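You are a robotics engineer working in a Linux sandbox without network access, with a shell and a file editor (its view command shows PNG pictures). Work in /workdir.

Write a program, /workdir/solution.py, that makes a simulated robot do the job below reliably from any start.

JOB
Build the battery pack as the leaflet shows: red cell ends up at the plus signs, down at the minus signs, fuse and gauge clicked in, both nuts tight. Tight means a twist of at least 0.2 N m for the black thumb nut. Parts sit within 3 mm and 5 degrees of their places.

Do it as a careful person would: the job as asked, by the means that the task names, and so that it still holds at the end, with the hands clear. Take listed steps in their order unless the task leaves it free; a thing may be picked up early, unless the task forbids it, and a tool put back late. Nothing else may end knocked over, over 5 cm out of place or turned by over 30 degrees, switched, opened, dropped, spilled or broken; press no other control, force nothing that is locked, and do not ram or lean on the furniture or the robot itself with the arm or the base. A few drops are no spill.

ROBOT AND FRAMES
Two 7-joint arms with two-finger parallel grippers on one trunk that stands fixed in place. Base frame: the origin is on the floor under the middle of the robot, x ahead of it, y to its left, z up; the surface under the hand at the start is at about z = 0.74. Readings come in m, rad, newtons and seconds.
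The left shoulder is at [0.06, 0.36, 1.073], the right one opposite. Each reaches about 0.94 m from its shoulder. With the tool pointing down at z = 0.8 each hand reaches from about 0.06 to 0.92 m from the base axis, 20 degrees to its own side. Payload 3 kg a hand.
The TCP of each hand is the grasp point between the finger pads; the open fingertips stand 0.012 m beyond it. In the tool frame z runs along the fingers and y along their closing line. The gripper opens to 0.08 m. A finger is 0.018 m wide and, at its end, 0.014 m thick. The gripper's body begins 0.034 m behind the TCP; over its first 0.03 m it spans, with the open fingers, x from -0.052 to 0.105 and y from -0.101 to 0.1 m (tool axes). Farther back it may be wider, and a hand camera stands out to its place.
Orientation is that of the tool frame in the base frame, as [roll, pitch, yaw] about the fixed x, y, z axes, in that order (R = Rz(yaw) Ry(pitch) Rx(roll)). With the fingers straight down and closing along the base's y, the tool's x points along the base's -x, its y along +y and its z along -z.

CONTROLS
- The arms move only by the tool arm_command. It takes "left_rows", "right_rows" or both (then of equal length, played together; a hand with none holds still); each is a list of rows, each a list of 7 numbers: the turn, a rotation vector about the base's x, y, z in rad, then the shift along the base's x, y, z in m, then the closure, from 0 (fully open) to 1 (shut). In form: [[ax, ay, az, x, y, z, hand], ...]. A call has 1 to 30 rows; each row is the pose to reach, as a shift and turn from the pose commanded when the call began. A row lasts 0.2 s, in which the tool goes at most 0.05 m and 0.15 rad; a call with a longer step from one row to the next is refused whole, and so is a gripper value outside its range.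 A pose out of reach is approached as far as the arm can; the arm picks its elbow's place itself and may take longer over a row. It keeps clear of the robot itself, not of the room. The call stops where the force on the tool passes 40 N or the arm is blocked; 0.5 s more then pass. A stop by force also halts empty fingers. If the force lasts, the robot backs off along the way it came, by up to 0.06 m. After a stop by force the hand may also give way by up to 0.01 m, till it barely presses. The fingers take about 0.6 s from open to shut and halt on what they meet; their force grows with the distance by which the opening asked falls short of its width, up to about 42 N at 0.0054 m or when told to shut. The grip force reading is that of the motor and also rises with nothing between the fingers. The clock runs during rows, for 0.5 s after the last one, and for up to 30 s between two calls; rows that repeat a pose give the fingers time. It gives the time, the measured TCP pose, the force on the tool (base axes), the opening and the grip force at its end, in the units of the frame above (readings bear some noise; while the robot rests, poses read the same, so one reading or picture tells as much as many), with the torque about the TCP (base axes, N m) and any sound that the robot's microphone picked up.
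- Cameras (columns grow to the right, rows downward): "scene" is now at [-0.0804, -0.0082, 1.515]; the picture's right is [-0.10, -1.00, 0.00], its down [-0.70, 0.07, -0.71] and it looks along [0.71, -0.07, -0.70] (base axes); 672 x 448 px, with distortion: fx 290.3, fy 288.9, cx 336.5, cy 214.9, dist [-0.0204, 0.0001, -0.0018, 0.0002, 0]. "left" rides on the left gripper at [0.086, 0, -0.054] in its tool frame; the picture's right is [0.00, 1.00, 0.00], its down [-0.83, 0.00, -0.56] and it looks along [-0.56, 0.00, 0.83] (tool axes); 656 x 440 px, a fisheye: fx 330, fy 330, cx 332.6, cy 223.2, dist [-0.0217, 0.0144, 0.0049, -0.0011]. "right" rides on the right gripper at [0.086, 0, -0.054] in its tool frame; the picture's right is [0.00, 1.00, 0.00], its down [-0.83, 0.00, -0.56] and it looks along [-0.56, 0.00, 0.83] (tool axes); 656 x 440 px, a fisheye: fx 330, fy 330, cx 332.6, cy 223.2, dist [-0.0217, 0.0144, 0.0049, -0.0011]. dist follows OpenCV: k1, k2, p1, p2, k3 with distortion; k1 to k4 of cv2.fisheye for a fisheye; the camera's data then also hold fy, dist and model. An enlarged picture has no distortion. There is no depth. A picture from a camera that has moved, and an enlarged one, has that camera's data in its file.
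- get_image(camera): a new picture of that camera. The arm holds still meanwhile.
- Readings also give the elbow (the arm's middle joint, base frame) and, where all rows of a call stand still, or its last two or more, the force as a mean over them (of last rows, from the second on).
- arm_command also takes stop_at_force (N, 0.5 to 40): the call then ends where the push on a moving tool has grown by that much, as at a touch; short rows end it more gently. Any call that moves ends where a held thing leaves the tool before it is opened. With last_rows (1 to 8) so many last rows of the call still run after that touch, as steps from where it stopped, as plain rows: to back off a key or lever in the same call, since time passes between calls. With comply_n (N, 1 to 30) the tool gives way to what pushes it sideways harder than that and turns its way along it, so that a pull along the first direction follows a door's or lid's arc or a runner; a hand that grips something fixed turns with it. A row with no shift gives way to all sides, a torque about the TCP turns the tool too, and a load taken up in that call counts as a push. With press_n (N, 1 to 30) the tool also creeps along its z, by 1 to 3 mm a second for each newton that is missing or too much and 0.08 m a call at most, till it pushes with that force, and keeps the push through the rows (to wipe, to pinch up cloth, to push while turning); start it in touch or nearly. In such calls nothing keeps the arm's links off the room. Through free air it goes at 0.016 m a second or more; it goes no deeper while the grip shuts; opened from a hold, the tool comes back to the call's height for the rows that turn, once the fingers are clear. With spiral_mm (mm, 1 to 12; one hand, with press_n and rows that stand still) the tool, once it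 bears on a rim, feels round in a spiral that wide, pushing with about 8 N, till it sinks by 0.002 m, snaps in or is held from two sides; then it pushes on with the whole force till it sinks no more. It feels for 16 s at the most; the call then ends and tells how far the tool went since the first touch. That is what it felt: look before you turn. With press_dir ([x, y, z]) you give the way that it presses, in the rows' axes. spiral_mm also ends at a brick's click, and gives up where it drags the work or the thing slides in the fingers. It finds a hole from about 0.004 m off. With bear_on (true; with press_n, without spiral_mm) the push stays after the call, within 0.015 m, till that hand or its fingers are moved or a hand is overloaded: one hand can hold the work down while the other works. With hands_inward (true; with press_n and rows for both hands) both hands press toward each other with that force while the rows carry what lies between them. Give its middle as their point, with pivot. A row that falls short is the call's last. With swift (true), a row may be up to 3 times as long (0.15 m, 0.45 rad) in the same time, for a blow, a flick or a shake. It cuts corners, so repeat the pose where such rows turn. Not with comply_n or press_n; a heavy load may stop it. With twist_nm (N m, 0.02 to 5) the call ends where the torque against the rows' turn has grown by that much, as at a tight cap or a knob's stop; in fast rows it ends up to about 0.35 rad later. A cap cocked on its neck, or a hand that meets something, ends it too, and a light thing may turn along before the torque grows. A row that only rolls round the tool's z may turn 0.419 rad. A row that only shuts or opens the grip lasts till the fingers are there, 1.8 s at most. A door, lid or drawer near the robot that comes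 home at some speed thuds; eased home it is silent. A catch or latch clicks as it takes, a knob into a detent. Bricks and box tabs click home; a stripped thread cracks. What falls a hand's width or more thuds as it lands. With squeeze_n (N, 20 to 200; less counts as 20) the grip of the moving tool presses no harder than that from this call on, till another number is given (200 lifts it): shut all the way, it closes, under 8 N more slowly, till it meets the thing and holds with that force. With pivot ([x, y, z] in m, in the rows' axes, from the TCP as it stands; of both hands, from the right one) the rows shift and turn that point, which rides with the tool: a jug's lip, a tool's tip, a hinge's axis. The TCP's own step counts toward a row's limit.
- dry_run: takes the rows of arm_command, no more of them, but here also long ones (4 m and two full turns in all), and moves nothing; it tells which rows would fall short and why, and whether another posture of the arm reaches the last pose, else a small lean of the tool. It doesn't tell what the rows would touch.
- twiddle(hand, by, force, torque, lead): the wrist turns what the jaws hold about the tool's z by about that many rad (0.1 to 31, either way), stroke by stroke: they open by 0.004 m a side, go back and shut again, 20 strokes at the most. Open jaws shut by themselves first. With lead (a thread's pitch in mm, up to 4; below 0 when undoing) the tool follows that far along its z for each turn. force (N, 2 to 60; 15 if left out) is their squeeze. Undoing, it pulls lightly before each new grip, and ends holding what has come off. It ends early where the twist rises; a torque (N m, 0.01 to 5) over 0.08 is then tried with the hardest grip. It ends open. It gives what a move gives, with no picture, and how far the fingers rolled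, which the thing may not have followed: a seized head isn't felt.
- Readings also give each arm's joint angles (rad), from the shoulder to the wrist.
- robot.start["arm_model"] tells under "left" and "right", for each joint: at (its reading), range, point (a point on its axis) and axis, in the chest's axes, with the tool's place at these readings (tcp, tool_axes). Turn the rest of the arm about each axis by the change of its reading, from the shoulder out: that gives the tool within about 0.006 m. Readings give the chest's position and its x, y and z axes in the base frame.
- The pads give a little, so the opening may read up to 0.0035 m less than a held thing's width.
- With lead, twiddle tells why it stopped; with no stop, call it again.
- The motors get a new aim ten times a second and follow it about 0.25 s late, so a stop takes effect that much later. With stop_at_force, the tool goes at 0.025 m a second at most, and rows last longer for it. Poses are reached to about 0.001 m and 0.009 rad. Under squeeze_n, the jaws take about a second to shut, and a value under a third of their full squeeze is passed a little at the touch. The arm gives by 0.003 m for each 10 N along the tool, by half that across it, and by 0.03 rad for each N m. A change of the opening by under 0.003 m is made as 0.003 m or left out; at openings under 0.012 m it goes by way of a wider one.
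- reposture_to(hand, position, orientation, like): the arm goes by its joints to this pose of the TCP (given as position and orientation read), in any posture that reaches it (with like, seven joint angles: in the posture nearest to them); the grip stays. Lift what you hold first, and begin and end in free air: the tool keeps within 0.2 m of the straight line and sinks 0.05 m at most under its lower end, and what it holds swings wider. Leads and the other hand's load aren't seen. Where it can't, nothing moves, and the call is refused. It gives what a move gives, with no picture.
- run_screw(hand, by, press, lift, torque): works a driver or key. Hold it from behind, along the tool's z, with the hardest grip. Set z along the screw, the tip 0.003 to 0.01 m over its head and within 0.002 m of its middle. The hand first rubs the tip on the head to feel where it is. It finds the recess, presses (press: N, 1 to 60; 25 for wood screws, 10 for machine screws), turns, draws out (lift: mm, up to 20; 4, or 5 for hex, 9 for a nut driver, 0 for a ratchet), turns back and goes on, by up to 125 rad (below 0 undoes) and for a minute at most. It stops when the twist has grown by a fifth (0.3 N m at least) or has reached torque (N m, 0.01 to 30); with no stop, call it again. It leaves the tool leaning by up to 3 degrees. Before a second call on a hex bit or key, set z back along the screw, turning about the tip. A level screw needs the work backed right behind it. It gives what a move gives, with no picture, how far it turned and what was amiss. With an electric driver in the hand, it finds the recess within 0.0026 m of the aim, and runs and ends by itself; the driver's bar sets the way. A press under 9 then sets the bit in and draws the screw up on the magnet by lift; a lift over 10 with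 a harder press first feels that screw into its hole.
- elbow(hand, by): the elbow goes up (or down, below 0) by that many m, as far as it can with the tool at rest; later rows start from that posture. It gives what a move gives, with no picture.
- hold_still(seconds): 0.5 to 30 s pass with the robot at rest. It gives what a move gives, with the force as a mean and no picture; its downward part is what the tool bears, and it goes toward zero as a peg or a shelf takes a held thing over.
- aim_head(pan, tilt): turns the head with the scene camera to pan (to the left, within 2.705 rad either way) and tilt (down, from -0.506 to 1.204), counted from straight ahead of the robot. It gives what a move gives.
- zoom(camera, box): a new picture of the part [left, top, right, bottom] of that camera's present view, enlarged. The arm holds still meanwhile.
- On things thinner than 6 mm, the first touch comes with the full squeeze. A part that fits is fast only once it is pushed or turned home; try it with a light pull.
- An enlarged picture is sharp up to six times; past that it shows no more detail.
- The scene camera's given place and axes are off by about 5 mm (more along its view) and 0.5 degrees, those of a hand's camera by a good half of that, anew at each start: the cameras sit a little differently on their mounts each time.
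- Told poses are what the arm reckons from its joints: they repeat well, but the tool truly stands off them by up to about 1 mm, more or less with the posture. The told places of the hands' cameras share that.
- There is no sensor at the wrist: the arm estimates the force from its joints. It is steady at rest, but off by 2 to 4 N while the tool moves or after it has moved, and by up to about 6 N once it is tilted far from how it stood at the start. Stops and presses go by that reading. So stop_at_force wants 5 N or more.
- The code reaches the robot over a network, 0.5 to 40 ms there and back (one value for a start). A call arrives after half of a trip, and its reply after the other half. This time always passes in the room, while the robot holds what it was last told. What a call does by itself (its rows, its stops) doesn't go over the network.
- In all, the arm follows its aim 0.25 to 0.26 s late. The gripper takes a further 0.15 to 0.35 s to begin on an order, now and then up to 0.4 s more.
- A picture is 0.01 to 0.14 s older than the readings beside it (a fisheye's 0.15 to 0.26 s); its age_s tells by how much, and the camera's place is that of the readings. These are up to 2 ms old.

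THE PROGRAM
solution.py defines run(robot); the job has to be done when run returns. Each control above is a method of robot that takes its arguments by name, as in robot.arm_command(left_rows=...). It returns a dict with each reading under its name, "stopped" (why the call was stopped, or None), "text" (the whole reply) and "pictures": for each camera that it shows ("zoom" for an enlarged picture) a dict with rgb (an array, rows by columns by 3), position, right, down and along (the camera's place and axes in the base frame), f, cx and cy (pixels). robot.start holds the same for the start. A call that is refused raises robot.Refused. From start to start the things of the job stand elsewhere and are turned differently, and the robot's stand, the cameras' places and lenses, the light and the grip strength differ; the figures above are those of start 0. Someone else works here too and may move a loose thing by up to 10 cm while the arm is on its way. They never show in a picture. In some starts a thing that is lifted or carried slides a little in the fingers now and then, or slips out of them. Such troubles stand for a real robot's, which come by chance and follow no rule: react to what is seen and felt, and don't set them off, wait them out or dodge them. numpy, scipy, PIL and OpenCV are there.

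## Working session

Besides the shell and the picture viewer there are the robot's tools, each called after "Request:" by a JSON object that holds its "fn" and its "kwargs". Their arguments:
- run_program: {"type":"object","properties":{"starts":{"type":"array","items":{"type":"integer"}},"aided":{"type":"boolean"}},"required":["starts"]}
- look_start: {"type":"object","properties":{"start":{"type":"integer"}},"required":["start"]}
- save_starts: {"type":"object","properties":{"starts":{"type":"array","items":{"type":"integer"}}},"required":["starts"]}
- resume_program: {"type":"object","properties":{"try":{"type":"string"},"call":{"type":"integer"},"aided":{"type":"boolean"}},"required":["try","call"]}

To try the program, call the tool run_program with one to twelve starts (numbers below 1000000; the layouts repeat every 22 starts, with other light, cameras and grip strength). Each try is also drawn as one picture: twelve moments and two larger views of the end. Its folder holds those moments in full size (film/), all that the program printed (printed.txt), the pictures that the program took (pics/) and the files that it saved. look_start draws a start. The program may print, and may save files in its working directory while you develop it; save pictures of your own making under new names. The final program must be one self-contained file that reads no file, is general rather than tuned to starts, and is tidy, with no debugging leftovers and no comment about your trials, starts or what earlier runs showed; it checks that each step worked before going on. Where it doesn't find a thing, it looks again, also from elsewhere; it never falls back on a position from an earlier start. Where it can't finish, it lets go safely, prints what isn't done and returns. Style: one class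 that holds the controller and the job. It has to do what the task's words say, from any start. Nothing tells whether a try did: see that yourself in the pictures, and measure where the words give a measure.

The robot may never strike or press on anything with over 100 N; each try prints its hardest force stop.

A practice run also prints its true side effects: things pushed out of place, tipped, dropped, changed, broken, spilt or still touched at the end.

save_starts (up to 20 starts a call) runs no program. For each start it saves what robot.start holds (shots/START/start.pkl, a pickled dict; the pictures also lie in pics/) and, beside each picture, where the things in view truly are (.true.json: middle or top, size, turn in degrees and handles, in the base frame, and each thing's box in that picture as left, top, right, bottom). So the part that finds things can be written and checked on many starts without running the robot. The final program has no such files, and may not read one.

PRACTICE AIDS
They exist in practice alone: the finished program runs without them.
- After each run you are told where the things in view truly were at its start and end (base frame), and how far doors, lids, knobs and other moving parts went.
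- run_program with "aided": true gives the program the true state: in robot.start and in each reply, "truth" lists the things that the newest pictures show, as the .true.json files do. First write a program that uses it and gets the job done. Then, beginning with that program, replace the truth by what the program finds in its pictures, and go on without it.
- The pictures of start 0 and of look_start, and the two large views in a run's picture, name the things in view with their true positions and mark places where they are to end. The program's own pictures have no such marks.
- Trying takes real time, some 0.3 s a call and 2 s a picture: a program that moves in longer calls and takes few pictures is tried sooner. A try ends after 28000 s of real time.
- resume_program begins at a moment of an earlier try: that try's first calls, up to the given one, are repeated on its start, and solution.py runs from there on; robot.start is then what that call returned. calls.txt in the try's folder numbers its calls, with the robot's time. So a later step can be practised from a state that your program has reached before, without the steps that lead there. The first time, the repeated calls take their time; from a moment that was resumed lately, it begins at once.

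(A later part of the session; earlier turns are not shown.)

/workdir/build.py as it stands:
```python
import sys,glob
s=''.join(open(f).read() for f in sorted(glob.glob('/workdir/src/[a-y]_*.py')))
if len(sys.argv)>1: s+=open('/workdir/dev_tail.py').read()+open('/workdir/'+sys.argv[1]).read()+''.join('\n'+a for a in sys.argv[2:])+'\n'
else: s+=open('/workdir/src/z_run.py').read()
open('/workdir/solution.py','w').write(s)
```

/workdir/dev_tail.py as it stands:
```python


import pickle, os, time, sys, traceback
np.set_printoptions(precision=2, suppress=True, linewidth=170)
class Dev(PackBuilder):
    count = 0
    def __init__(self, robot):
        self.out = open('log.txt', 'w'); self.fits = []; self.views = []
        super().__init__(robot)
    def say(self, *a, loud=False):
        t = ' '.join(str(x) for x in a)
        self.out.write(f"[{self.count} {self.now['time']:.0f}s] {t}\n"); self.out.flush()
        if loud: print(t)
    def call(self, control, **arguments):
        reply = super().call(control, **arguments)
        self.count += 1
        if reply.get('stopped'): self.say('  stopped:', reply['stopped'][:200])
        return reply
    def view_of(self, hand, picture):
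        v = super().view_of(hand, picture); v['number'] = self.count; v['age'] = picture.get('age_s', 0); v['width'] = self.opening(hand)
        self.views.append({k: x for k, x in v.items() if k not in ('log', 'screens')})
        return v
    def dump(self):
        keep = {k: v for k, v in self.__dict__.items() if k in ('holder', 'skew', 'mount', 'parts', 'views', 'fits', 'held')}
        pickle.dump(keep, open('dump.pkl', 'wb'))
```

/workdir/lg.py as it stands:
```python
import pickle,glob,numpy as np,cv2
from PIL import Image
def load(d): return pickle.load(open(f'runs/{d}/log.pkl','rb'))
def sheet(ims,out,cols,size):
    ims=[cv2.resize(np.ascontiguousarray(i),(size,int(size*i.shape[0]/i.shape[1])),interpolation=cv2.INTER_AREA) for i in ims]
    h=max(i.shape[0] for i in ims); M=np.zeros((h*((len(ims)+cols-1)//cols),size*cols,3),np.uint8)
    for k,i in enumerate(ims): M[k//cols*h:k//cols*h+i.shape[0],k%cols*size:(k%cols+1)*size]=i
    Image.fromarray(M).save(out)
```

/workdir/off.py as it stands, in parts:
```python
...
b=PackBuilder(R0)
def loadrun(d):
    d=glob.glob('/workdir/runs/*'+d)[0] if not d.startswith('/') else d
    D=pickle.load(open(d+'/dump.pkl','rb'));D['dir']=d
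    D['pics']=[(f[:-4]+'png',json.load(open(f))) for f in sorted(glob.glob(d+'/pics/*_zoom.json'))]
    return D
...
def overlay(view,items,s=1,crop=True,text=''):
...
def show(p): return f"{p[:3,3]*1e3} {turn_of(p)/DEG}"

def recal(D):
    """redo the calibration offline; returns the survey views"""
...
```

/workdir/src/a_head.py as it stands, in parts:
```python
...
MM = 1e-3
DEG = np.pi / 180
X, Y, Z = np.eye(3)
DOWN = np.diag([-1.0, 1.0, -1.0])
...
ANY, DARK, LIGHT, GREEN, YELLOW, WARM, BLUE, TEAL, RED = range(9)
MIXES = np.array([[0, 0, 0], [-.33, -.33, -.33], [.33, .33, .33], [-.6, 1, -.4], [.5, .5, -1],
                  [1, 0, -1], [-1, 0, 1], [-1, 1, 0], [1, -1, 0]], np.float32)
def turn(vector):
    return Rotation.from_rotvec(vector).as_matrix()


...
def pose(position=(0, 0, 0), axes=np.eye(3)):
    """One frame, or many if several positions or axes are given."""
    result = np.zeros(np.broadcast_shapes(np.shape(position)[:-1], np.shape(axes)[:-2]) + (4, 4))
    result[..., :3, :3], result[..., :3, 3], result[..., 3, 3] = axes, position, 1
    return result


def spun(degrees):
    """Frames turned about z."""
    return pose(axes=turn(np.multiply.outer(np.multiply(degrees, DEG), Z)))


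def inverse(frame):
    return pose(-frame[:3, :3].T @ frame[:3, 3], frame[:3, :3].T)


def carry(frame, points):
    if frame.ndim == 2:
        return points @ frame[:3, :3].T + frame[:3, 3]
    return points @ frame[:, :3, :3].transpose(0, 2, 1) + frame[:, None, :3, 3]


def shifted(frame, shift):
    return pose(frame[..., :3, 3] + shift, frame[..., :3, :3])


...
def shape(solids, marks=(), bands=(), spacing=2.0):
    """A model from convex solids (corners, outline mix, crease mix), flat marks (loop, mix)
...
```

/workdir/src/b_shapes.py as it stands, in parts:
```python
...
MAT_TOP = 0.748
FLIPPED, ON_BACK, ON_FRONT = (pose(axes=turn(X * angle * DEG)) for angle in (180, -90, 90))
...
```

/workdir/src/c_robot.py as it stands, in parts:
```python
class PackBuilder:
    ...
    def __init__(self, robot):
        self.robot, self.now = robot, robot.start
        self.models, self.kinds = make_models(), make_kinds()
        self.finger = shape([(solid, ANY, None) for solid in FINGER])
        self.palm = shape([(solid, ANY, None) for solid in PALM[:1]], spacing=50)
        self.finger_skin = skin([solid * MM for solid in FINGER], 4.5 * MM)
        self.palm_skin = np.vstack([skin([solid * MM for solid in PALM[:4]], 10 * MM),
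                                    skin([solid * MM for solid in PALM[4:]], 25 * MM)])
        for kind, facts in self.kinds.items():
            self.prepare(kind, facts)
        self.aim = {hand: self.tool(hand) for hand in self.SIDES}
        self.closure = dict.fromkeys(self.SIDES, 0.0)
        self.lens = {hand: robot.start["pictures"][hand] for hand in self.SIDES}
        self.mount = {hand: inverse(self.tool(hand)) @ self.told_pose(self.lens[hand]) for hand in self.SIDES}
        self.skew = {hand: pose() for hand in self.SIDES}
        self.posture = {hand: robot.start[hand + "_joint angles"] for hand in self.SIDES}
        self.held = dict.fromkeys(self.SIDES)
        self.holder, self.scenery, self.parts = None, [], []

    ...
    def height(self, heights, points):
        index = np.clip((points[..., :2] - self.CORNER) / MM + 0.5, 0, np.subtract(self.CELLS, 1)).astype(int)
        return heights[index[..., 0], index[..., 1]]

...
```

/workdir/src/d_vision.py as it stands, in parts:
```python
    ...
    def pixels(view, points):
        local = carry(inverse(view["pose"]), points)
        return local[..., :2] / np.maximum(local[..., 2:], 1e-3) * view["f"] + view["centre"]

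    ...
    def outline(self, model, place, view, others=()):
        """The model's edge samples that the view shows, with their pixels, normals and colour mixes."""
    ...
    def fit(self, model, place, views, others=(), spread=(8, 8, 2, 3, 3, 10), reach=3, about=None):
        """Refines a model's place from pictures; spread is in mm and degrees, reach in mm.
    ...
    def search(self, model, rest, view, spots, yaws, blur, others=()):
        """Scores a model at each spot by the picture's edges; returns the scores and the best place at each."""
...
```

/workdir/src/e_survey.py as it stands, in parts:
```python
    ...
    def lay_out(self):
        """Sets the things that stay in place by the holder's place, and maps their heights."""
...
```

Request:
{"fn": "run_program", "kwargs": {"starts": [1,2,3,5,6,7,8,9,10]}}

```text
start 1: the program ran to its end; ended at 59 s after 38 calls; force stops 0; side effects: none; picture: runs/008_start1/film.png
truly, at the start (base frame, m): pack cell middle [0.603, 0.34, 0.78], turned 26.0 degrees; pack cell middle [0.65, 0.281, 0.78], turned -90.0 degrees; pack cell middle [0.65, 0.227, 0.78], turned -90.0 degrees; pack cell middle [0.61, 0.146, 0.78], turned -67.0 degrees; pack cell middle [0.712, 0.335, 0.78], turned -90.0 degrees; pack cell middle [0.739, 0.291, 0.78], turned 30.0 degrees; pack cell middle [0.712, 0.227, 0.78], turned -90.0 degrees; pack cell middle [0.712, 0.173, 0.78], turned -90.0 degrees; cell frame middle [0.837, 0.181, 0.758], turned 164.0 degrees; link plate middle [0.858, -0.021, 0.753], turned 37.0 degrees; link plate middle [0.683, -0.104, 0.753], turned 75.0 degrees; protection board middle [0.624, -0.332, 0.755], turned 21.0 degrees; pack hood middle [0.828, -0.235, 0.764],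 turned -90.0 degrees; pack fuse middle [0.854, -0.125, 0.751], turned -153.0 degrees; gauge module middle [0.891, -0.267, 0.754], turned 102.0 degrees; black thumb nut middle [0.738, -0.296, 0.756], turned -90.0 degrees
truly, at the end (base frame, m): pack cell middle [0.603, 0.34, 0.78], turned 26.0 degrees; pack cell middle [0.65, 0.281, 0.78], turned -90.0 degrees; pack cell middle [0.65, 0.227, 0.78], turned -90.0 degrees; pack cell middle [0.61, 0.146, 0.78], turned -67.0 degrees; pack cell middle [0.712, 0.335, 0.78], turned -90.0 degrees; pack cell middle [0.739, 0.291, 0.78], turned 30.0 degrees; pack cell middle [0.712, 0.227, 0.78], turned -90.0 degrees; pack cell middle [0.712, 0.173, 0.78], turned -90.0 degrees; cell frame middle [0.837, 0.181, 0.758], turned 164.0 degrees; link plate middle [0.858, -0.021, 0.753], turned 37.0 degrees; link plate middle [0.683, -0.104, 0.753], turned 75.0 degrees; protection board middle [0.624, -0.332, 0.755], turned 21.0 degrees; pack hood middle [0.828, -0.235, 0.764], turned -90.0 degrees; pack fuse middle [0.854, -0.125, 0.751], turned -153.0 degrees; gauge module middle [0.891, -0.267, 0.754], turned 102.0 degrees; black thumb nut middle [0.738, -0.296, 0.756], turned -90.0 degrees

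start 2: the program ran to its end; ended at 60 s after 38 calls; force stops 0; side effects: none; picture: runs/008_start2/film.png
truly, at the start (base frame, m): pack cell middle [0.566, 0.337, 0.78], turned -169.0 degrees; pack cell middle [0.6, 0.281, 0.78], turned -90.0 degrees; pack cell middle [0.6, 0.227, 0.78], turned -90.0 degrees; pack cell middle [0.546, 0.16, 0.78], turned 123.0 degrees; pack cell middle [0.662, 0.335, 0.78], turned -90.0 degrees; pack cell middle [0.692, 0.266, 0.78], turned -157.0 degrees; pack cell middle [0.662, 0.227, 0.78], turned -90.0 degrees; pack cell middle [0.662, 0.173, 0.78], turned -90.0 degrees; cell frame middle [0.777, 0.221, 0.758], turned -76.0 degrees; link plate middle [0.612, 0.086, 0.753], turned 83.0 degrees; link plate middle [0.549, -0.088, 0.753], turned -93.0 degrees; protection board middle [0.567, -0.337, 0.755], turned -56.0 degrees; pack hood middle [0.82, -0.349, 0.764], turned 136.0 degrees; pack fuse middle [0.711, -0.201, 0.751], turned 52.0 degrees; gauge module middle [0.699, -0.398, 0.75], turned -127.0 degrees; black thumb nut middle [0.688, -0.296, 0.756], turned -90.0 degrees
truly, at the end (base frame, m): pack cell middle [0.566, 0.337, 0.78], turned -169.0 degrees; pack cell middle [0.6, 0.281, 0.78], turned -90.0 degrees; pack cell middle [0.6, 0.227, 0.78], turned -90.0 degrees; pack cell middle [0.546, 0.16, 0.78], turned 123.0 degrees; pack cell middle [0.662, 0.335, 0.78], turned -90.0 degrees; pack cell middle [0.692, 0.266, 0.78], turned -157.0 degrees; pack cell middle [0.662, 0.227, 0.78], turned -90.0 degrees; pack cell middle [0.662, 0.173, 0.78], turned -90.0 degrees; cell frame middle [0.777, 0.221, 0.758], turned -76.0 degrees; link plate middle [0.612, 0.086, 0.753], turned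 83.0 degrees; link plate middle [0.549, -0.088, 0.753], turned -93.0 degrees; protection board middle [0.567, -0.337, 0.755], turned -56.0 degrees; pack hood middle [0.82, -0.349, 0.764], turned 136.0 degrees; pack fuse middle [0.711, -0.201, 0.751], turned 52.0 degrees; gauge module middle [0.699, -0.398, 0.75], turned -127.0 degrees; black thumb nut middle [0.688, -0.296, 0.756], turned -90.0 degrees

start 3: the program ran to its end; ended at 58 s after 37 calls; force stops 0; side effects: none; picture: runs/008_start3/film.png
truly, at the start (base frame, m): pack cell middle [0.522, 0.277, 0.78], turned -146.0 degrees; pack cell middle [0.55, 0.181, 0.78], turned -90.0 degrees; pack cell middle [0.55, 0.127, 0.78], turned -90.0 degrees; pack cell middle [0.516, 0.003, 0.78], turned 99.0 degrees; pack cell middle [0.612, 0.235, 0.78], turned -90.0 degrees; pack cell middle [0.612, 0.181, 0.78], turned -90.0 degrees; pack cell middle [0.647, 0.151, 0.78], turned -114.0 degrees; pack cell middle [0.612, 0.073, 0.78], turned -90.0 degrees; cell frame middle [0.786, 0.169, 0.758], turned -175.0 degrees; link plate middle [0.685, 0.064, 0.753], turned 125.0 degrees; link plate middle [0.541, -0.22, 0.753], turned 106.0 degrees; protection board middle [0.544, -0.401, 0.762], turned 81.0 degrees; pack hood middle [0.728, -0.335, 0.764], turned -90.0 degrees; pack fuse middle [0.6, -0.287, 0.751], turned -169.0 degrees; gauge module middle [0.603, -0.48, 0.754], turned -76.0 degrees; black thumb nut middle [0.72, -0.441, 0.756], turned -146.0 degrees
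truly, at the end (base frame, m): pack cell middle [0.522, 0.277, 0.78], turned -146.0 degrees; pack cell middle [0.55, 0.181, 0.78], turned -90.0 degrees; pack cell middle [0.55, 0.127, 0.78], turned -90.0 degrees; pack cell middle [0.516, 0.003, 0.78], turned 99.0 degrees; pack cell middle [0.612, 0.235, 0.78], turned -90.0 degrees; pack cell middle [0.612, 0.181, 0.78], turned -90.0 degrees; pack cell middle [0.647, 0.151, 0.78], turned -114.0 degrees; pack cell middle [0.612, 0.073, 0.78], turned -90.0 degrees; cell frame middle [0.786, 0.169, 0.758], turned -175.0 degrees; link plate middle [0.685, 0.064, 0.753], turned 125.0 degrees; link plate middle [0.541, -0.22, 0.753], turned 106.0 degrees; protection board middle [0.544, -0.401, 0.762], turned 81.0 degrees; pack hood middle [0.728, -0.335, 0.764], turned -90.0 degrees; pack fuse middle [0.6, -0.287, 0.751], turned -169.0 degrees; gauge module middle [0.603, -0.48, 0.754], turned -76.0 degrees; black thumb nut middle [0.72, -0.441, 0.756], turned -146.0 degrees

start 5: the program ran to its end; ended at 59 s after 38 calls; force stops 0; side effects: none; picture: runs/008_start5/film.png
truly, at the start (base frame, m): pack cell middle [0.602, 0.25, 0.78], turned 42.0 degrees; pack cell middle [0.65, 0.181, 0.78], turned -90.0 degrees; pack cell middle [0.65, 0.127, 0.78], turned -90.0 degrees; pack cell middle [0.664, 0.015, 0.78], turned 12.0 degrees; pack cell middle [0.712, 0.235, 0.78], turned -90.0 degrees; pack cell middle [0.712, 0.181, 0.78], turned -90.0 degrees; pack cell middle [0.751, 0.162, 0.78], turned 103.0 degrees; pack cell middle [0.712, 0.073, 0.78], turned -90.0 degrees; cell frame middle [0.847, 0.137, 0.758], turned -52.0 degrees; link plate middle [0.642, -0.119, 0.753],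 turned -19.0 degrees; link plate middle [0.847, -0.161, 0.753], turned -1.0 degrees; protection board middle [0.673, -0.388, 0.763], turned 104.0 degrees; pack hood middle [0.806, -0.416, 0.764], turned -98.0 degrees; pack fuse middle [0.737, -0.225, 0.751], turned 109.0 degrees; gauge module middle [0.707, -0.494, 0.752], turned 42.0 degrees; black thumb nut middle [0.885, -0.378, 0.756], turned 133.0 degrees
truly, at the end (base frame, m): pack cell middle [0.602, 0.25, 0.78], turned 42.0 degrees; pack cell middle [0.65, 0.181, 0.78], turned -90.0 degrees; pack cell middle [0.65, 0.127, 0.78], turned -90.0 degrees; pack cell middle [0.664, 0.015, 0.78], turned 12.0 degrees; pack cell middle [0.712, 0.235, 0.78], turned -90.0 degrees; pack cell middle [0.712, 0.181, 0.78], turned -90.0 degrees; pack cell middle [0.751, 0.162, 0.78], turned 103.0 degrees; pack cell middle [0.712, 0.073, 0.78], turned -90.0 degrees; cell frame middle [0.847, 0.137, 0.758], turned -52.0 degrees; link plate middle [0.642, -0.119, 0.753], turned -19.0 degrees; link plate middle [0.847, -0.161, 0.753], turned -1.0 degrees; protection board middle [0.673, -0.388, 0.763], turned 104.0 degrees; pack hood middle [0.806, -0.416, 0.764], turned -98.0 degrees; pack fuse middle [0.737, -0.225, 0.751], turned 109.0 degrees; gauge module middle [0.707, -0.494, 0.752], turned 42.0 degrees; black thumb nut middle [0.885, -0.378, 0.756], turned 133.0 degrees

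start 6: the program ran to its end; ended at 59 s after 38 calls; force stops 0; side effects: none; picture: runs/008_start6/film.png
truly, at the start (base frame, m): pack cell middle [0.642, 0.262, 0.78], turned -113.0 degrees; pack cell middle [0.65, 0.181, 0.78], turned -90.0 degrees; pack cell middle [0.65, 0.127, 0.78], turned -90.0 degrees; pack cell middle [0.612, 0.092, 0.78], turned 149.0 degrees; pack cell middle [0.712, 0.235, 0.78], turned -90.0 degrees; pack cell middle [0.712, 0.181, 0.78], turned -90.0 degrees; pack cell middle [0.753, 0.123, 0.78], turned 77.0 degrees; pack cell middle [0.712, 0.073, 0.78], turned -90.0 degrees; cell frame middle [0.846, 0.069, 0.758], turned 74.0 degrees; link plate middle [0.67, -0.093, 0.753], turned 119.0 degrees; link plate middle [0.626, 0.002, 0.753], turned -55.0 degrees; protection board middle [0.616, -0.413, 0.76], turned 87.0 degrees; pack hood middle [0.828, -0.335, 0.764], turned -90.0 degrees; pack fuse middle [0.707, -0.227, 0.751], turned 86.0 degrees; gauge module middle [0.871, -0.446, 0.754], turned -117.0 degrees; black thumb nut middle [0.738, -0.396, 0.756], turned -90.0 degrees
truly, at the end (base frame, m): pack cell middle [0.642, 0.262, 0.78], turned -113.0 degrees; pack cell middle [0.65, 0.181, 0.78], turned -90.0 degrees; pack cell middle [0.65, 0.127, 0.78], turned -90.0 degrees; pack cell middle [0.612, 0.092, 0.78], turned 149.0 degrees; pack cell middle [0.712, 0.235, 0.78], turned -90.0 degrees; pack cell middle [0.712, 0.181, 0.78], turned -90.0 degrees; pack cell middle [0.753, 0.123, 0.78], turned 77.0 degrees; pack cell middle [0.712, 0.073, 0.78], turned -90.0 degrees; cell frame middle [0.846, 0.069, 0.758], turned 74.0 degrees; link plate middle [0.67, -0.093, 0.753], turned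 119.0 degrees; link plate middle [0.626, 0.002, 0.753], turned -55.0 degrees; protection board middle [0.616, -0.413, 0.76], turned 87.0 degrees; pack hood middle [0.828, -0.335, 0.764], turned -90.0 degrees; pack fuse middle [0.707, -0.227, 0.751], turned 86.0 degrees; gauge module middle [0.871, -0.446, 0.754], turned -117.0 degrees; black thumb nut middle [0.738, -0.396, 0.756], turned -90.0 degrees

start 7: the program ran to its end; ended at 57 s after 37 calls; force stops 0; side effects: none; picture: runs/008_start7/film.png
truly, at the start (base frame, m): pack cell middle [0.51, 0.219, 0.78], turned -70.0 degrees; pack cell middle [0.55, 0.131, 0.78], turned -90.0 degrees; pack cell middle [0.55, 0.077, 0.78], turned -90.0 degrees; pack cell middle [0.52, 0.019, 0.78], turned 129.0 degrees; pack cell middle [0.612, 0.185, 0.78], turned -90.0 degrees; pack cell middle [0.652, 0.103, 0.78], turned -179.0 degrees; pack cell middle [0.64, 0.057, 0.78], turned -162.0 degrees; pack cell middle [0.612, 0.023, 0.78], turned -90.0 degrees; cell frame middle [0.765, 0.117, 0.758], turned -100.0 degrees; link plate middle [0.76, -0.212, 0.753], turned 46.0 degrees; link plate middle [0.595, -0.245, 0.753], turned -175.0 degrees; protection board middle [0.535, -0.374, 0.755], turned -26.0 degrees; pack hood middle [0.807, -0.417, 0.764], turned -175.0 degrees; pack fuse middle [0.709, -0.37, 0.751], turned -56.0 degrees; gauge module middle [0.623, -0.584, 0.746], turned 54.0 degrees; black thumb nut middle [0.644, -0.483, 0.756], turned 82.0 degrees
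truly, at the end (base frame, m): pack cell middle [0.51, 0.219, 0.78], turned -70.0 degrees; pack cell middle [0.55, 0.131, 0.78], turned -90.0 degrees; pack cell middle [0.55, 0.077, 0.78], turned -90.0 degrees; pack cell middle [0.52, 0.019, 0.78], turned 129.0 degrees; pack cell middle [0.612, 0.185, 0.78], turned -90.0 degrees; pack cell middle [0.652, 0.103, 0.78], turned -179.0 degrees; pack cell middle [0.64, 0.057, 0.78], turned -162.0 degrees; pack cell middle [0.612, 0.023, 0.78], turned -90.0 degrees; cell frame middle [0.765, 0.117, 0.758], turned -100.0 degrees; link plate middle [0.76, -0.212, 0.753], turned 46.0 degrees; link plate middle [0.595, -0.245, 0.753], turned -175.0 degrees; protection board middle [0.535, -0.374, 0.755], turned -26.0 degrees; pack hood middle [0.807, -0.417, 0.764], turned -175.0 degrees; pack fuse middle [0.709, -0.37, 0.751], turned -56.0 degrees; gauge module middle [0.623, -0.584, 0.746], turned 54.0 degrees; black thumb nut middle [0.644, -0.483, 0.756], turned 82.0 degrees

start 8: the program ran to its end; ended at 57 s after 37 calls; force stops 0; side effects: none; picture: runs/008_start8/film.png
truly, at the start (base frame, m): pack cell middle [0.488, 0.271, 0.78], turned 107.0 degrees; pack cell middle [0.55, 0.231, 0.78], turned -90.0 degrees; pack cell middle [0.55, 0.177, 0.78], turned -90.0 degrees; pack cell middle [0.566, 0.097, 0.78], turned 4.0 degrees; pack cell middle [0.612, 0.285, 0.78], turned -90.0 degrees; pack cell middle [0.612, 0.231, 0.78], turned -90.0 degrees; pack cell middle [0.637, 0.164, 0.78], turned 173.0 degrees; pack cell middle [0.612, 0.123, 0.78], turned -90.0 degrees; cell frame middle [0.708, 0.204, 0.758], turned -90.0 degrees; link plate middle [0.585, 0.033, 0.753],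 turned -42.0 degrees; link plate middle [0.756, 0.071, 0.753], turned -91.0 degrees; protection board middle [0.532, -0.405, 0.758], turned 68.0 degrees; pack hood middle [0.728, -0.285, 0.764], turned -90.0 degrees; pack fuse middle [0.65, -0.25, 0.751], turned 49.0 degrees; gauge module middle [0.702, -0.393, 0.754], turned 70.0 degrees; black thumb nut middle [0.627, -0.329, 0.756], turned 28.0 degrees
truly, at the end (base frame, m): pack cell middle [0.488, 0.271, 0.78], turned 107.0 degrees; pack cell middle [0.55, 0.231, 0.78], turned -90.0 degrees; pack cell middle [0.55, 0.177, 0.78], turned -90.0 degrees; pack cell middle [0.566, 0.097, 0.78], turned 4.0 degrees; pack cell middle [0.612, 0.285, 0.78], turned -90.0 degrees; pack cell middle [0.612, 0.231, 0.78], turned -90.0 degrees; pack cell middle [0.637, 0.164, 0.78], turned 173.0 degrees; pack cell middle [0.612, 0.123, 0.78], turned -90.0 degrees; cell frame middle [0.708, 0.204, 0.758], turned -90.0 degrees; link plate middle [0.585, 0.033, 0.753], turned -42.0 degrees; link plate middle [0.756, 0.071, 0.753], turned -91.0 degrees; protection board middle [0.532, -0.405, 0.758], turned 68.0 degrees; pack hood middle [0.728, -0.285, 0.764], turned -90.0 degrees; pack fuse middle [0.65, -0.25, 0.751], turned 49.0 degrees; gauge module middle [0.702, -0.393, 0.754], turned 70.0 degrees; black thumb nut middle [0.627, -0.329, 0.756], turned 28.0 degrees

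start 9: the program ran to its end; ended at 59 s after 38 calls; force stops 0; side effects: none; picture: runs/008_start9/film.png
truly, at the start (base frame, m): pack cell middle [0.543, 0.335, 0.78], turned 180.0 degrees; pack cell middle [0.6, 0.281, 0.78], turned -90.0 degrees; pack cell middle [0.6, 0.227, 0.78], turned -90.0 degrees; pack cell middle [0.599, 0.136, 0.78], turned -152.0 degrees; pack cell middle [0.662, 0.335, 0.78], turned -90.0 degrees; pack cell middle [0.662, 0.281, 0.78], turned -90.0 degrees; pack cell middle [0.662, 0.227, 0.78], turned -90.0 degrees; pack cell middle [0.662, 0.173, 0.78], turned -90.0 degrees; cell frame middle [0.765, 0.196, 0.758], turned 47.0 degrees; link plate middle [0.825, 0.083, 0.753], turned 170.0 degrees; link plate middle [0.589, 0.041, 0.753], turned 61.0 degrees; protection board middle [0.801, -0.379, 0.755], turned 166.0 degrees; pack hood middle [0.575, -0.364, 0.764], turned 75.0 degrees; pack fuse middle [0.691, -0.139, 0.751], turned 114.0 degrees; gauge module middle [0.874, -0.245, 0.751], turned 170.0 degrees; black thumb nut middle [0.698, -0.275, 0.756], turned -14.0 degrees
truly, at the end (base frame, m): pack cell middle [0.543, 0.335, 0.78], turned 180.0 degrees; pack cell middle [0.6, 0.281, 0.78], turned -90.0 degrees; pack cell middle [0.6, 0.227, 0.78], turned -90.0 degrees; pack cell middle [0.599, 0.136, 0.78], turned -152.0 degrees; pack cell middle [0.662, 0.335, 0.78], turned -90.0 degrees; pack cell middle [0.662, 0.281, 0.78], turned -90.0 degrees; pack cell middle [0.662, 0.227, 0.78], turned -90.0 degrees; pack cell middle [0.662, 0.173, 0.78], turned -90.0 degrees; cell frame middle [0.765, 0.196, 0.758], turned 47.0 degrees; link plate middle [0.825, 0.083, 0.753], turned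 170.0 degrees; link plate middle [0.589, 0.041, 0.753], turned 61.0 degrees; protection board middle [0.801, -0.379, 0.755], turned 166.0 degrees; pack hood middle [0.575, -0.364, 0.764], turned 75.0 degrees; pack fuse middle [0.691, -0.139, 0.751], turned 114.0 degrees; gauge module middle [0.874, -0.245, 0.751], turned 170.0 degrees; black thumb nut middle [0.698, -0.275, 0.756], turned -14.0 degrees

start 10: the program ran to its end; ended at 59 s after 38 calls; force stops 0; side effects: none; picture: runs/008_start10/film.png
truly, at the start (base frame, m): pack cell middle [0.617, 0.419, 0.78], turned 73.0 degrees; pack cell middle [0.65, 0.331, 0.78], turned -90.0 degrees; pack cell middle [0.65, 0.277, 0.78], turned -90.0 degrees; pack cell middle [0.658, 0.15, 0.78], turned -128.0 degrees; pack cell middle [0.712, 0.385, 0.78], turned -90.0 degrees; pack cell middle [0.712, 0.331, 0.78], turned -90.0 degrees; pack cell middle [0.739, 0.287, 0.78], turned -152.0 degrees; pack cell middle [0.712, 0.223, 0.78], turned -90.0 degrees; cell frame middle [0.806, 0.326, 0.758], turned 95.0 degrees; link plate middle [0.689, 0.048, 0.753], turned -142.0 degrees; link plate middle [0.6, 0.027, 0.753], turned 171.0 degrees; protection board middle [0.655, -0.185, 0.763], turned -90.0 degrees; pack hood middle [0.862, -0.261, 0.764], turned 66.0 degrees; pack fuse middle [0.822, -0.123, 0.751], turned 8.0 degrees; gauge module middle [0.743, -0.348, 0.75], turned 119.0 degrees; black thumb nut middle [0.738, -0.246, 0.756], turned -90.0 degrees
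truly, at the end (base frame, m): pack cell middle [0.617, 0.419, 0.78], turned 73.0 degrees; pack cell middle [0.65, 0.331, 0.78], turned -90.0 degrees; pack cell middle [0.65, 0.277, 0.78], turned -90.0 degrees; pack cell middle [0.658, 0.15, 0.78], turned -128.0 degrees; pack cell middle [0.712, 0.385, 0.78], turned -90.0 degrees; pack cell middle [0.712, 0.331, 0.78], turned -90.0 degrees; pack cell middle [0.739, 0.287, 0.78], turned -152.0 degrees; pack cell middle [0.712, 0.223, 0.78], turned -90.0 degrees; cell frame middle [0.806, 0.326, 0.758], turned 95.0 degrees; link plate middle [0.689, 0.048, 0.753], turned -142.0 degrees; link plate middle [0.6, 0.027, 0.753], turned 171.0 degrees; protection board middle [0.655, -0.185, 0.763], turned -90.0 degrees; pack hood middle [0.862, -0.261, 0.764], turned 66.0 degrees; pack fuse middle [0.822, -0.123, 0.751], turned 8.0 degrees; gauge module middle [0.743, -0.348, 0.75], turned 119.0 degrees; black thumb nut middle [0.738, -0.246, 0.756], turned -90.0 degrees
```

```bash
cd /workdir
cat >> src/e_survey.py <<'EOF'
    def find_leaflet(self, views):
        """Finds the card that stands behind the mat, so that the hands can keep off it."""
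        model, best = self.models["leaflet"], 0.5
        spots = carry(self.holder, np.mgrid[-150:150:4, 140:260:4, -6:-5].reshape(3, -1).T * MM)
        for view in views:
            scores, places = self.search(model, self.holder - pose(self.holder[:3, 3], 0 * DOWN) + pose(axes=0 * DOWN),
                                         view, spots, np.arange(-14, 15, 2), 3 * MM)
            place, share = self.fit(model, places[scores.argmax()], views, spread=(8, 8, 1, 1, 1, 3), reach=6)
            if share > best:
                best, self.leaflet = share, (model, place)
        self.lay_out()

    def colour_at(self, view, points):
        pixel = self.pixels(view, points).reshape(-1, 1, 2).astype(np.float32)
        return cv2.remap(view["log"], pixel, None, cv2.INTER_LINEAR, borderValue=(np.nan,) * 3).reshape(-1, 3)

    def tinted(self, view, kind):
        """The picture's pixels that have a part's colour, judged against the mat's."""
        colours = self.colour_at(view, carry(self.holder, np.mgrid[-370:370:6, -180:130:6, 0:1].reshape(3, -1).T * MM))
        colours = colours[np.isfinite(colours[:, 0])]
        if len(colours) > 1000 or view["hand"] not in self.mat_colour:
            self.mat_colour[view["hand"]] = np.median(colours, 0)
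        mix, least = self.kinds[kind]["colour"]
        return ((view["log"] - self.mat_colour[view["hand"]]) @ MIXES[mix] > least).astype(np.float32)

    def footprint(self, view, items):
        """The picture's pixels that these (model, place) cover."""
        mask = np.zeros(view["log"].shape[:2], np.uint8)
        for model, place in items:
            for corners in model["corners"]:
                points = carry(place, corners)
                if carry(inverse(view["pose"]), points)[:, 2].min() > 0.01:
                    cv2.fillConvexPoly(mask, cv2.convexHull(self.pixels(view, points).round().astype(np.int32)), 1)
        return mask

    def around(self, point, but=None, reach=0.17):
        """The (model, place) of the things near a point."""
        items = self.scenery + [(self.models[part["kind"]], part["place"]) for part in self.parts if part is not but]
        return [item for item in items if np.linalg.norm(item[1][:2, 3] - point[:2]) < reach]

    def guesses(self, kind, view):
        """Places at which a picture may show a part of this kind."""
        model, facts, guesses = self.models[kind], self.kinds[kind], []
        known = [(self.models[part["kind"]], part["place"]) for part in self.parts]
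        mask = self.tinted(view, kind) * (1 - self.footprint(view, view["screens"] + known + self.scenery[:1]))
        step, blur = (3 * MM, 2 * MM) if facts["radius"] > 0.05 else (2 * MM, 1.2 * MM)
        eye = view["pose"][:3, 3]
        grid = np.mgrid[eye[0] - 0.35:eye[0] + 0.35:step, eye[1] - 0.35:eye[1] + 0.35:step, 0:1].reshape(3, -1).T
        local = carry(inverse(self.holder), grid)
        grid = grid[(local[:, 1] > -0.24) & (self.height(self.ground, grid) < MAT_TOP + 0.03)]
        grid[:, 2] = self.height(self.floor, grid)
        for rest in facts["rests"]:
            extent = carry(rest, model["extent"])
            spots = grid - extent[:, 2].min() * Z
            size = np.ptp(extent, axis=0)
            dense = cv2.blur(mask, (int(0.6 * size[:2].min() * view["f"] / (eye[2] - MAT_TOP)) + 1,) * 2)
            pixel = self.pixels(view, spots + carry(rest, facts["middle"])[2] * Z)
            spots = spots[ndimage.map_coordinates(dense, pixel.T[::-1], order=0) > facts["fill"]]
            if not len(spots):
                continue
            upright_axis = abs(rest[2, 2]) > 0.5
            arc = 360 / facts["turns"] if upright_axis else 360
            yaws = [0] if arc < 20 else np.arange(0, arc, min(10, 1.5 * step / facts["radius"] / DEG))
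            scores, places = self.search(model, rest, view, spots, yaws, blur, known)
            for _ in range(facts["count"] + 3):
                if scores.max() < 0.2:
                    break
                place = places[scores.argmax()]
                guesses += [place] + [shifted(spun(180) @ pose(axes=place[:3, :3]), place[:3, 3])] * (facts["turns"] == 1)
                scores[np.linalg.norm(spots - place[:3, 3], axis=1) < 0.5 * size[:2].min()] = 0
        return guesses

    def examine(self, kind, place, views, but=None, reach=4):
        """Fits a part that lies on the table to the pictures; returns its place and how well it matches."""
        model, facts = self.models[kind], self.kinds[kind]
        others = self.around(place[:3, 3], but)
        views = [view for view in views if len(self.outline(model, place, view, others)["point"]) > 20]
        if not views:
            return place, 0.0
        tilt = 1 if kind == "cell" else 5
        yaw = 0.01 if facts["turns"] > 4 and abs(place[2, 2]) > 0.9 else 8
        place, share = self.fit(model, place, views, others, (6, 6, 3, tilt, tilt, yaw), reach)
        inside = [self.footprint(view, [(model, place)]) * (1 - self.footprint(view, others + view["screens"]))
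                  for view in views]
        fill = sum((self.tinted(view, kind) * mask).sum() for view, mask in zip(views, inside)) / (
            1 + sum(mask.sum() for mask in inside))
        return place, share * min(1, fill / facts["fill"])

    def clashes(self, kind, place, but=None):
        """Whether a part at this place would lie inside another thing."""
        points = carry(place, np.vstack([self.kinds[kind]["skin"], self.kinds[kind]["middle"]]))
        for model, where in self.around(place[:3, 3], but):
            local = carry(inverse(where), points)
            if model is not self.models["foam"] and any(
                    ((local @ planes[:, :3].T + planes[:, 3]).max(1) < -2 * MM).any() for planes in model["planes"]):
                return True
        return any(part["kind"] == kind and np.linalg.norm(part["place"][:3, 3] - place[:3, 3]) < 0.015
                   for part in self.parts if part is not but)

    def missing(self):
        return [kind for kind, facts in self.kinds.items()
                if sum(part["kind"] == kind for part in self.parts) < facts["count"]]

    def scan(self, views):
        """Adds the missing parts that these pictures show."""
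        for kind in self.missing():
            places = []
            for view in views:
                for guess in self.guesses(kind, view):
                    if not any(np.abs(guess - place)[:3].max() < 0.1 and np.abs(guess - place)[:3, 3].max() < 3 * MM
                               for place in places):
                        places.append(guess)
            found = sorted((self.examine(kind, place, views, reach=6 if self.kinds[kind]["radius"] > 0.05 else 3)
                            for place in places), key=lambda result: -result[1])
            self.note_guesses(kind, found)
            for place, match in found:
                if kind in self.missing() and match > 0.35 and not self.clashes(kind, place):
                    place, match = self.examine(kind, place, views, reach=2)
                    if match > 0.55:
                        self.parts.append(dict(kind=kind, place=place, built=False, match=match))

    def note_guesses(self, kind, found):
        pass

EOF
python3 - <<'EOF'
s=open('/workdir/src/e_survey.py').read()
s=s.replace('''            scores, places = self.search(model, self.holder - pose(self.holder[:3, 3], 0 * DOWN) + pose(axes=0 * DOWN),
                                         view, spots, np.arange(-14, 15, 2), 3 * MM)''','''            scores, places = self.search(model, spun(-90), view, spots, np.arange(-14, 15, 2), 3 * MM)''')
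open('/workdir/src/e_survey.py','w').write(s)
s=open('/workdir/src/c_robot.py').read()
s=s.replace("self.holder, self.scenery, self.parts = None, [], []","self.holder, self.scenery, self.parts, self.mat_colour = None, [], [], {}")
open('/workdir/src/c_robot.py','w').write(s)
s=open('/workdir/src/b_shapes.py').read()
for k,f in dict(YELLOW=.35,GREEN=.25,LIGHT=.4,TEAL=.5,WARM=.5,BLUE=.4,DARK=.6).items():
    import re
    s=re.sub(r'(colour=\(%s, [\d.]+\),)'%k,r'\1 fill=%s,'%f,s)
open('/workdir/src/b_shapes.py','w').write(s)
EOF
cat > o6.py <<'EOF'
exec(open('off.py').read())
def truth(s):
    T={}
    for f in glob.glob(f'shots/{s}/pics/*scene*.true.json'): return json.load(open(f))
if __name__=='__main__':
  C={}
  for s in range(11):
    D=loadrun(f'/workdir/runs/{"007" if s in(0,4) else "008"}_start{s}');V,o=recal(D);print(s,o[1][:60])
    C[s]=dict(holder=b.holder,views=[{k:x for k,x in v.items() if k not in('log','screens')} for v in V],skew=b.skew)
  pickle.dump(C,open('surveys.pkl','wb'))
  print(str(truth(0))[:600])
EOF
python3 o6.py
```

```text
0 left [775.32   0.99 748.01] [  0.    -0.01 -89.94] skew [-1.
1 left [775.69  -0.35 748.12] [  0.02  -0.04 -90.02] skew [ 0.
2 left [725.42   0.5  748.11] [  0.01  -0.02 -89.99] skew [-1.
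3 left [675.16 -99.71 748.13] [ -0.02  -0.01 -89.96] skew [0.3
4 left [824.76 -99.7  748.44] [ -0.03  -0.01 -90.01] skew [-1.
5 left [775.26 -99.27 748.02] [ -0.02   0.03 -89.95] skew [-0.
6 left [776.39 -99.72 747.94] [ -0.06  -0.05 -90.01] skew [-1.
7 left [ 674.44 -149.59  747.83] [ -0.03   0.06 -89.95] skew [
8 left [674.58 -50.   748.17] [ -0.06   0.05 -89.94] skew [ 0.
9 left [725.87   0.31 748.11] [ -0.01  -0.   -89.95] skew [0.5
10 left [775.43  50.18 748.03] [ -0.02  -0.02 -89.98] skew [-1.
{'time_s': 0.0, 'things': [{'name': 'pack cell', 'centre': [0.616, 0.32, 0.78], 'size': [0.018, 0.018, 0.065], 'yaw': -173.0, 'tilt': 0, 'foot_top_z': [0.748, 0.813], 'box': [218, 222, 229, 238]}, {'name': 'pack cell', 'centre': [0.65, 0.281, 0.78], 'size': [0.018, 0.018, 0.065], 'yaw': -90.0, 'tilt': 180, 'foot_top_z': [0.748, 0.813], 'box': [231, 214, 240, 226]}, {'name': 'pack cell', 'centre': [0.65, 0.227, 0.78], 'size': [0.018, 0.018, 0.065], 'yaw': -90.0, 'tilt': 180, 'foot_top_z': [0.748, 0.813], 'box': [247, 213, 255, 226]}, {'name': 'pack cell', 'centre': [0.627, 0.103, 0.78], 'size':
```

```bash
cd /workdir; cat > o7.py <<'EOF'
exec(open('off.py').read())
C=pickle.load(open('surveys.pkl','rb'))
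NAMES={'pack cell':'cell','cell frame':'frame','link plate':'link','protection board':'board','pack hood':'hood','pack fuse':'fuse','gauge module':'gauge','black thumb nut':'nut'}
def truth(s): return json.load(open(glob.glob(f'shots/{s}/pics/*scene*.true.json')[0]))['things']
def setup(s):
    c=C[s];b.holder=c['holder'];b.skew=c['skew'];b.parts=[];b.mat_colour={};b.leaflet=(b.models['foam'],pose());b.lay_out()
    V=[dict(v,log=np.log(v['rgb'].astype(np.float32)+12),screens=[(b.finger,v['tool']@side@pose(Y*v['width']/2)) for side in spun([0,180])]+[(b.palm,v['tool'])]) for v in c['views']]
    return V
def report(s):
    T=truth(s);out=[]
    for p in b.parts:
        c=carry(p['place'],b.kinds[p['kind']]['middle']);t=min((t for t in T if NAMES[t['name']]==p['kind']),key=lambda t:np.linalg.norm(t['centre']-c))
        e=np.linalg.norm(t['centre']-c)*1e3;yaw=np.arctan2(p['place'][1,0],p['place'][0,0])/DEG;n=b.kinds[p['kind']]['turns'];ey=(yaw-t['yaw']+180/n)%(360/n)-180/n
        bad=(e>4 or (n<10 and abs(ey)>4) or (p['kind']=='cell' and (p['place'][2,2]<0)!=(t['tilt']>90))) and not(p['kind']=='nut' and e>20)
        out.append(f"{p['kind'][:2]}{p['match']:.2f}"+(f"!!({e:.0f},{ey:.0f})" if bad else ''))
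    print(s,' '.join(out),'MISSING',b.missing())
if __name__=='__main__':
  W={}
  for s in map(int,sys.argv[1:]):
    V=setup(s);t=time.time();b.find_leaflet([V[0],V[4]]);t1=time.time();notes=[]
    b.note_guesses=lambda k,f:notes.append(f"{k}:{len(f)} {time.time()-t1:.0f}s")
    b.scan(V);report(s);print('   leaflet',show(inverse(b.holder)@b.leaflet[1]),f'{t1-t:.0f}s',notes)
    pickle.dump(dict(holder=b.holder,parts=b.parts,leaflet=b.leaflet[1]),open(f'v/world{s}.pkl','wb'))
EOF
export OMP_NUM_THREADS=1; python3 o7.py 0 1 & python3 o7.py 2 4; wait
```

```text
2 fr0.74 ce0.68 ce0.69 ce0.60 li0.67 nu0.65 nu0.57 MISSING ['hood', 'board', 'cell', 'link', 'fuse', 'gauge']
   leaflet [ 30.04 173.35  -4.48] [-1.52  0.31 -1.49] 2s ['hood:22 7s', 'board:34 19s', 'frame:19 57s', 'cell:44 61s', 'link:21 65s', 'fuse:20 68s', 'nut:30 71s', 'gauge:64 95s']
4 bo0.82 fr0.83 ce0.75 ce0.73 ce0.71 ce0.68 ce0.60 ce0.56 li0.80 li0.76 fu0.72 nu0.89 nu0.56 ga0.57!!(560,22) MISSING ['hood', 'cell']
   leaflet [-27.21 189.67  -2.36] [ 0.17  0.24 -2.14] 2s ['hood:4 2s', 'board:40 17s', 'frame:19 35s', 'cell:37 39s', 'link:19 43s', 'fuse:18 46s', 'nut:34 49s', 'gauge:64 75s']
0 fr0.73 ce0.72 ce0.66 ce0.62 li0.90 fu0.70 nu0.66 nu0.58 MISSING ['hood', 'board', 'cell', 'link', 'gauge']
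   leaflet [ 81.27 188.71  -4.55] [-0.05  0.16  6.08] 2s ['hood:14 4s', 'board:34 18s', 'frame:17 46s', 'cell:46 50s', 'link:21 55s', 'fuse:32 59s', 'nut:35 62s', 'gauge:64 90s']
1 fr0.71 ce0.76 ce0.70 ce0.69 ce0.60 li0.79 fu0.66 nu0.63 nu0.58 ga0.61 MISSING ['hood', 'board', 'cell', 'link']
   leaflet [ 44.11 191.12  -4.96] [-0.64 -0.28  5.43] 2s ['hood:14 5s', 'board:34 17s', 'frame:20 49s', 'cell:43 52s', 'link:20 57s', 'fuse:24 62s', 'nut:33 65s', 'gauge:62 90s']
```

```bash
cd /workdir; cat > o8.py <<'EOF'
__name__='x';exec(open('o7.py').read())
def truepose(t):
    k=NAMES[t['name']];R=turn(Z*t['yaw']*DEG)
    if k in('fuse','gauge'): R=R@ON_FRONT[:3,:3]
    if k=='cell' and t['tilt']>90: R=R@FLIPPED[:3,:3]
    return k,pose(t['centre']-R@b.kinds[k]['middle'],R)
S={};ims=[]
for s in range(11):
    V=setup(s);b.parts=[dict(kind=k,place=p) for k,p in map(truepose,truth(s))]
    for part in b.parts:
        k=part['kind'];m=b.models[k];o=b.around(part['place'][:3,3],part);best=0
        for v in V:
            if len(b.outline(m,part['place'],v,o)['point'])<0.6*len(b.outline(m,part['place'],dict(v,screens=[]))['point'])+20: continue
            u=b.pixels(v,carry(part['place'],m['extent']))
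            if u.min()<0 or u.max()>655: continue
            p,sh=b.fit(m,part['place'],[v],o,(6,6,3,5,5,8),6 if k=='board' else 3)
            b.tinted(v,k);f=b.footprint(v,[(m,p)])*(1-b.footprint(v,o+v['screens']))
            if f.sum()<100: continue
            d=((v['log']-b.mat_colour[v['hand']])@MIXES[b.kinds[k]['colour'][0]])[f>0]
            S.setdefault(k,[]).append([sh,*np.percentile(d,[25,50,75])])
            if sh<.55: ims.append(overlay(v,[(k,p,o)],2,text=f'{s} {k} {sh:.2f}'))
    v=V[1];d=(v['log']-b.mat_colour[v['hand']]);print(s,'table',np.median(d[:,:150],(0,1))@MIXES.T,'mat',np.exp(b.mat_colour['right'])-12)
for k,a in S.items(): print(k,len(a),'min',np.min(a,0),'med',np.median(a,0),'max',np.max(a,0))
if ims: sheet(ims[:24],'v/a.png',6,260)
EOF
python3 o8.py
```

```text
0 table [ 0.    0.28 -0.28 -0.06  0.24  0.34 -0.34 -0.19  0.19] mat [128.78 153.44 163.57]
1 table [ 0.    0.19 -0.19 -0.07  0.21  0.3  -0.3  -0.19  0.19] mat [116.08 145.89 153.61]
2 table [ 0.    0.19 -0.19 -0.06  0.22  0.32 -0.32 -0.19  0.19] mat [146.78 169.64 176.21]
3 table [ 0.    0.2  -0.2  -0.07  0.22  0.32 -0.32 -0.2   0.2 ] mat [117.79 149.49 164.63]
4 table [ 0.    0.27 -0.27 -0.06  0.24  0.34 -0.34 -0.19  0.19] mat [153.01 180.21 197.48]
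5 table [ 0.    0.09 -0.09 -0.1   0.19  0.29 -0.29 -0.21  0.21] mat [112.09 144.06 148.07]
6 table [ 0.    0.11 -0.11 -0.08  0.21  0.32 -0.32 -0.21  0.21] mat [103.67 135.33 148.13]
7 table [ 0.    0.25 -0.25 -0.05  0.22  0.31 -0.31 -0.18  0.18] mat [142.46 175.09 195.39]
8 table [ 0.    0.03 -0.03 -0.08  0.21  0.31 -0.31 -0.2   0.2 ] mat [117.57 154.48 181.88]
9 table [ 0.    0.18 -0.18 -0.07  0.23  0.34 -0.34 -0.21  0.21] mat [138.7  168.36 189.2 ]
10 table [ 0.    0.06 -0.06 -0.07  0.23  0.34 -0.34 -0.2   0.2 ] mat [ 99.71 124.71 135.57]
cell 92 min [ 0.62 -1.16 -0.56 -0.09] med [ 0.73 -0.52  0.09  0.39] max [0.84 0.24 0.53 0.67]
frame 35 min [ 0.8  -0.5   0.09  0.31] med [ 0.89 -0.38  0.28  0.39] max [ 0.92 -0.27  0.38  0.49]
link 51 min [0.79 0.42 0.57 0.77] med [0.93 1.18 1.27 1.31] max [0.97 1.29 1.35 1.58]
board 12 min [0.77 0.01 0.16 0.24] med [0.87 0.03 0.28 0.37] max [0.91 0.05 0.43 0.58]
hood 20 min [0.81 0.49 1.03 1.14] med [0.96 0.89 1.17 1.36] max [0.98 1.1  1.44 1.71]
fuse 31 min [ 0.66 -0.2   0.13  0.21] med [0.85 0.02 0.62 0.77] max [0.95 0.2  0.73 0.89]
gauge 27 min [0.42 0.53 0.63 0.74] med [0.57 0.74 0.89 1.05] max [0.84 1.06 1.1  1.46]
nut 35 min [0.5  0.29 0.32 0.43] med [0.72 0.67 0.7  1.05] max [0.8  0.88 0.94 1.37]
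```

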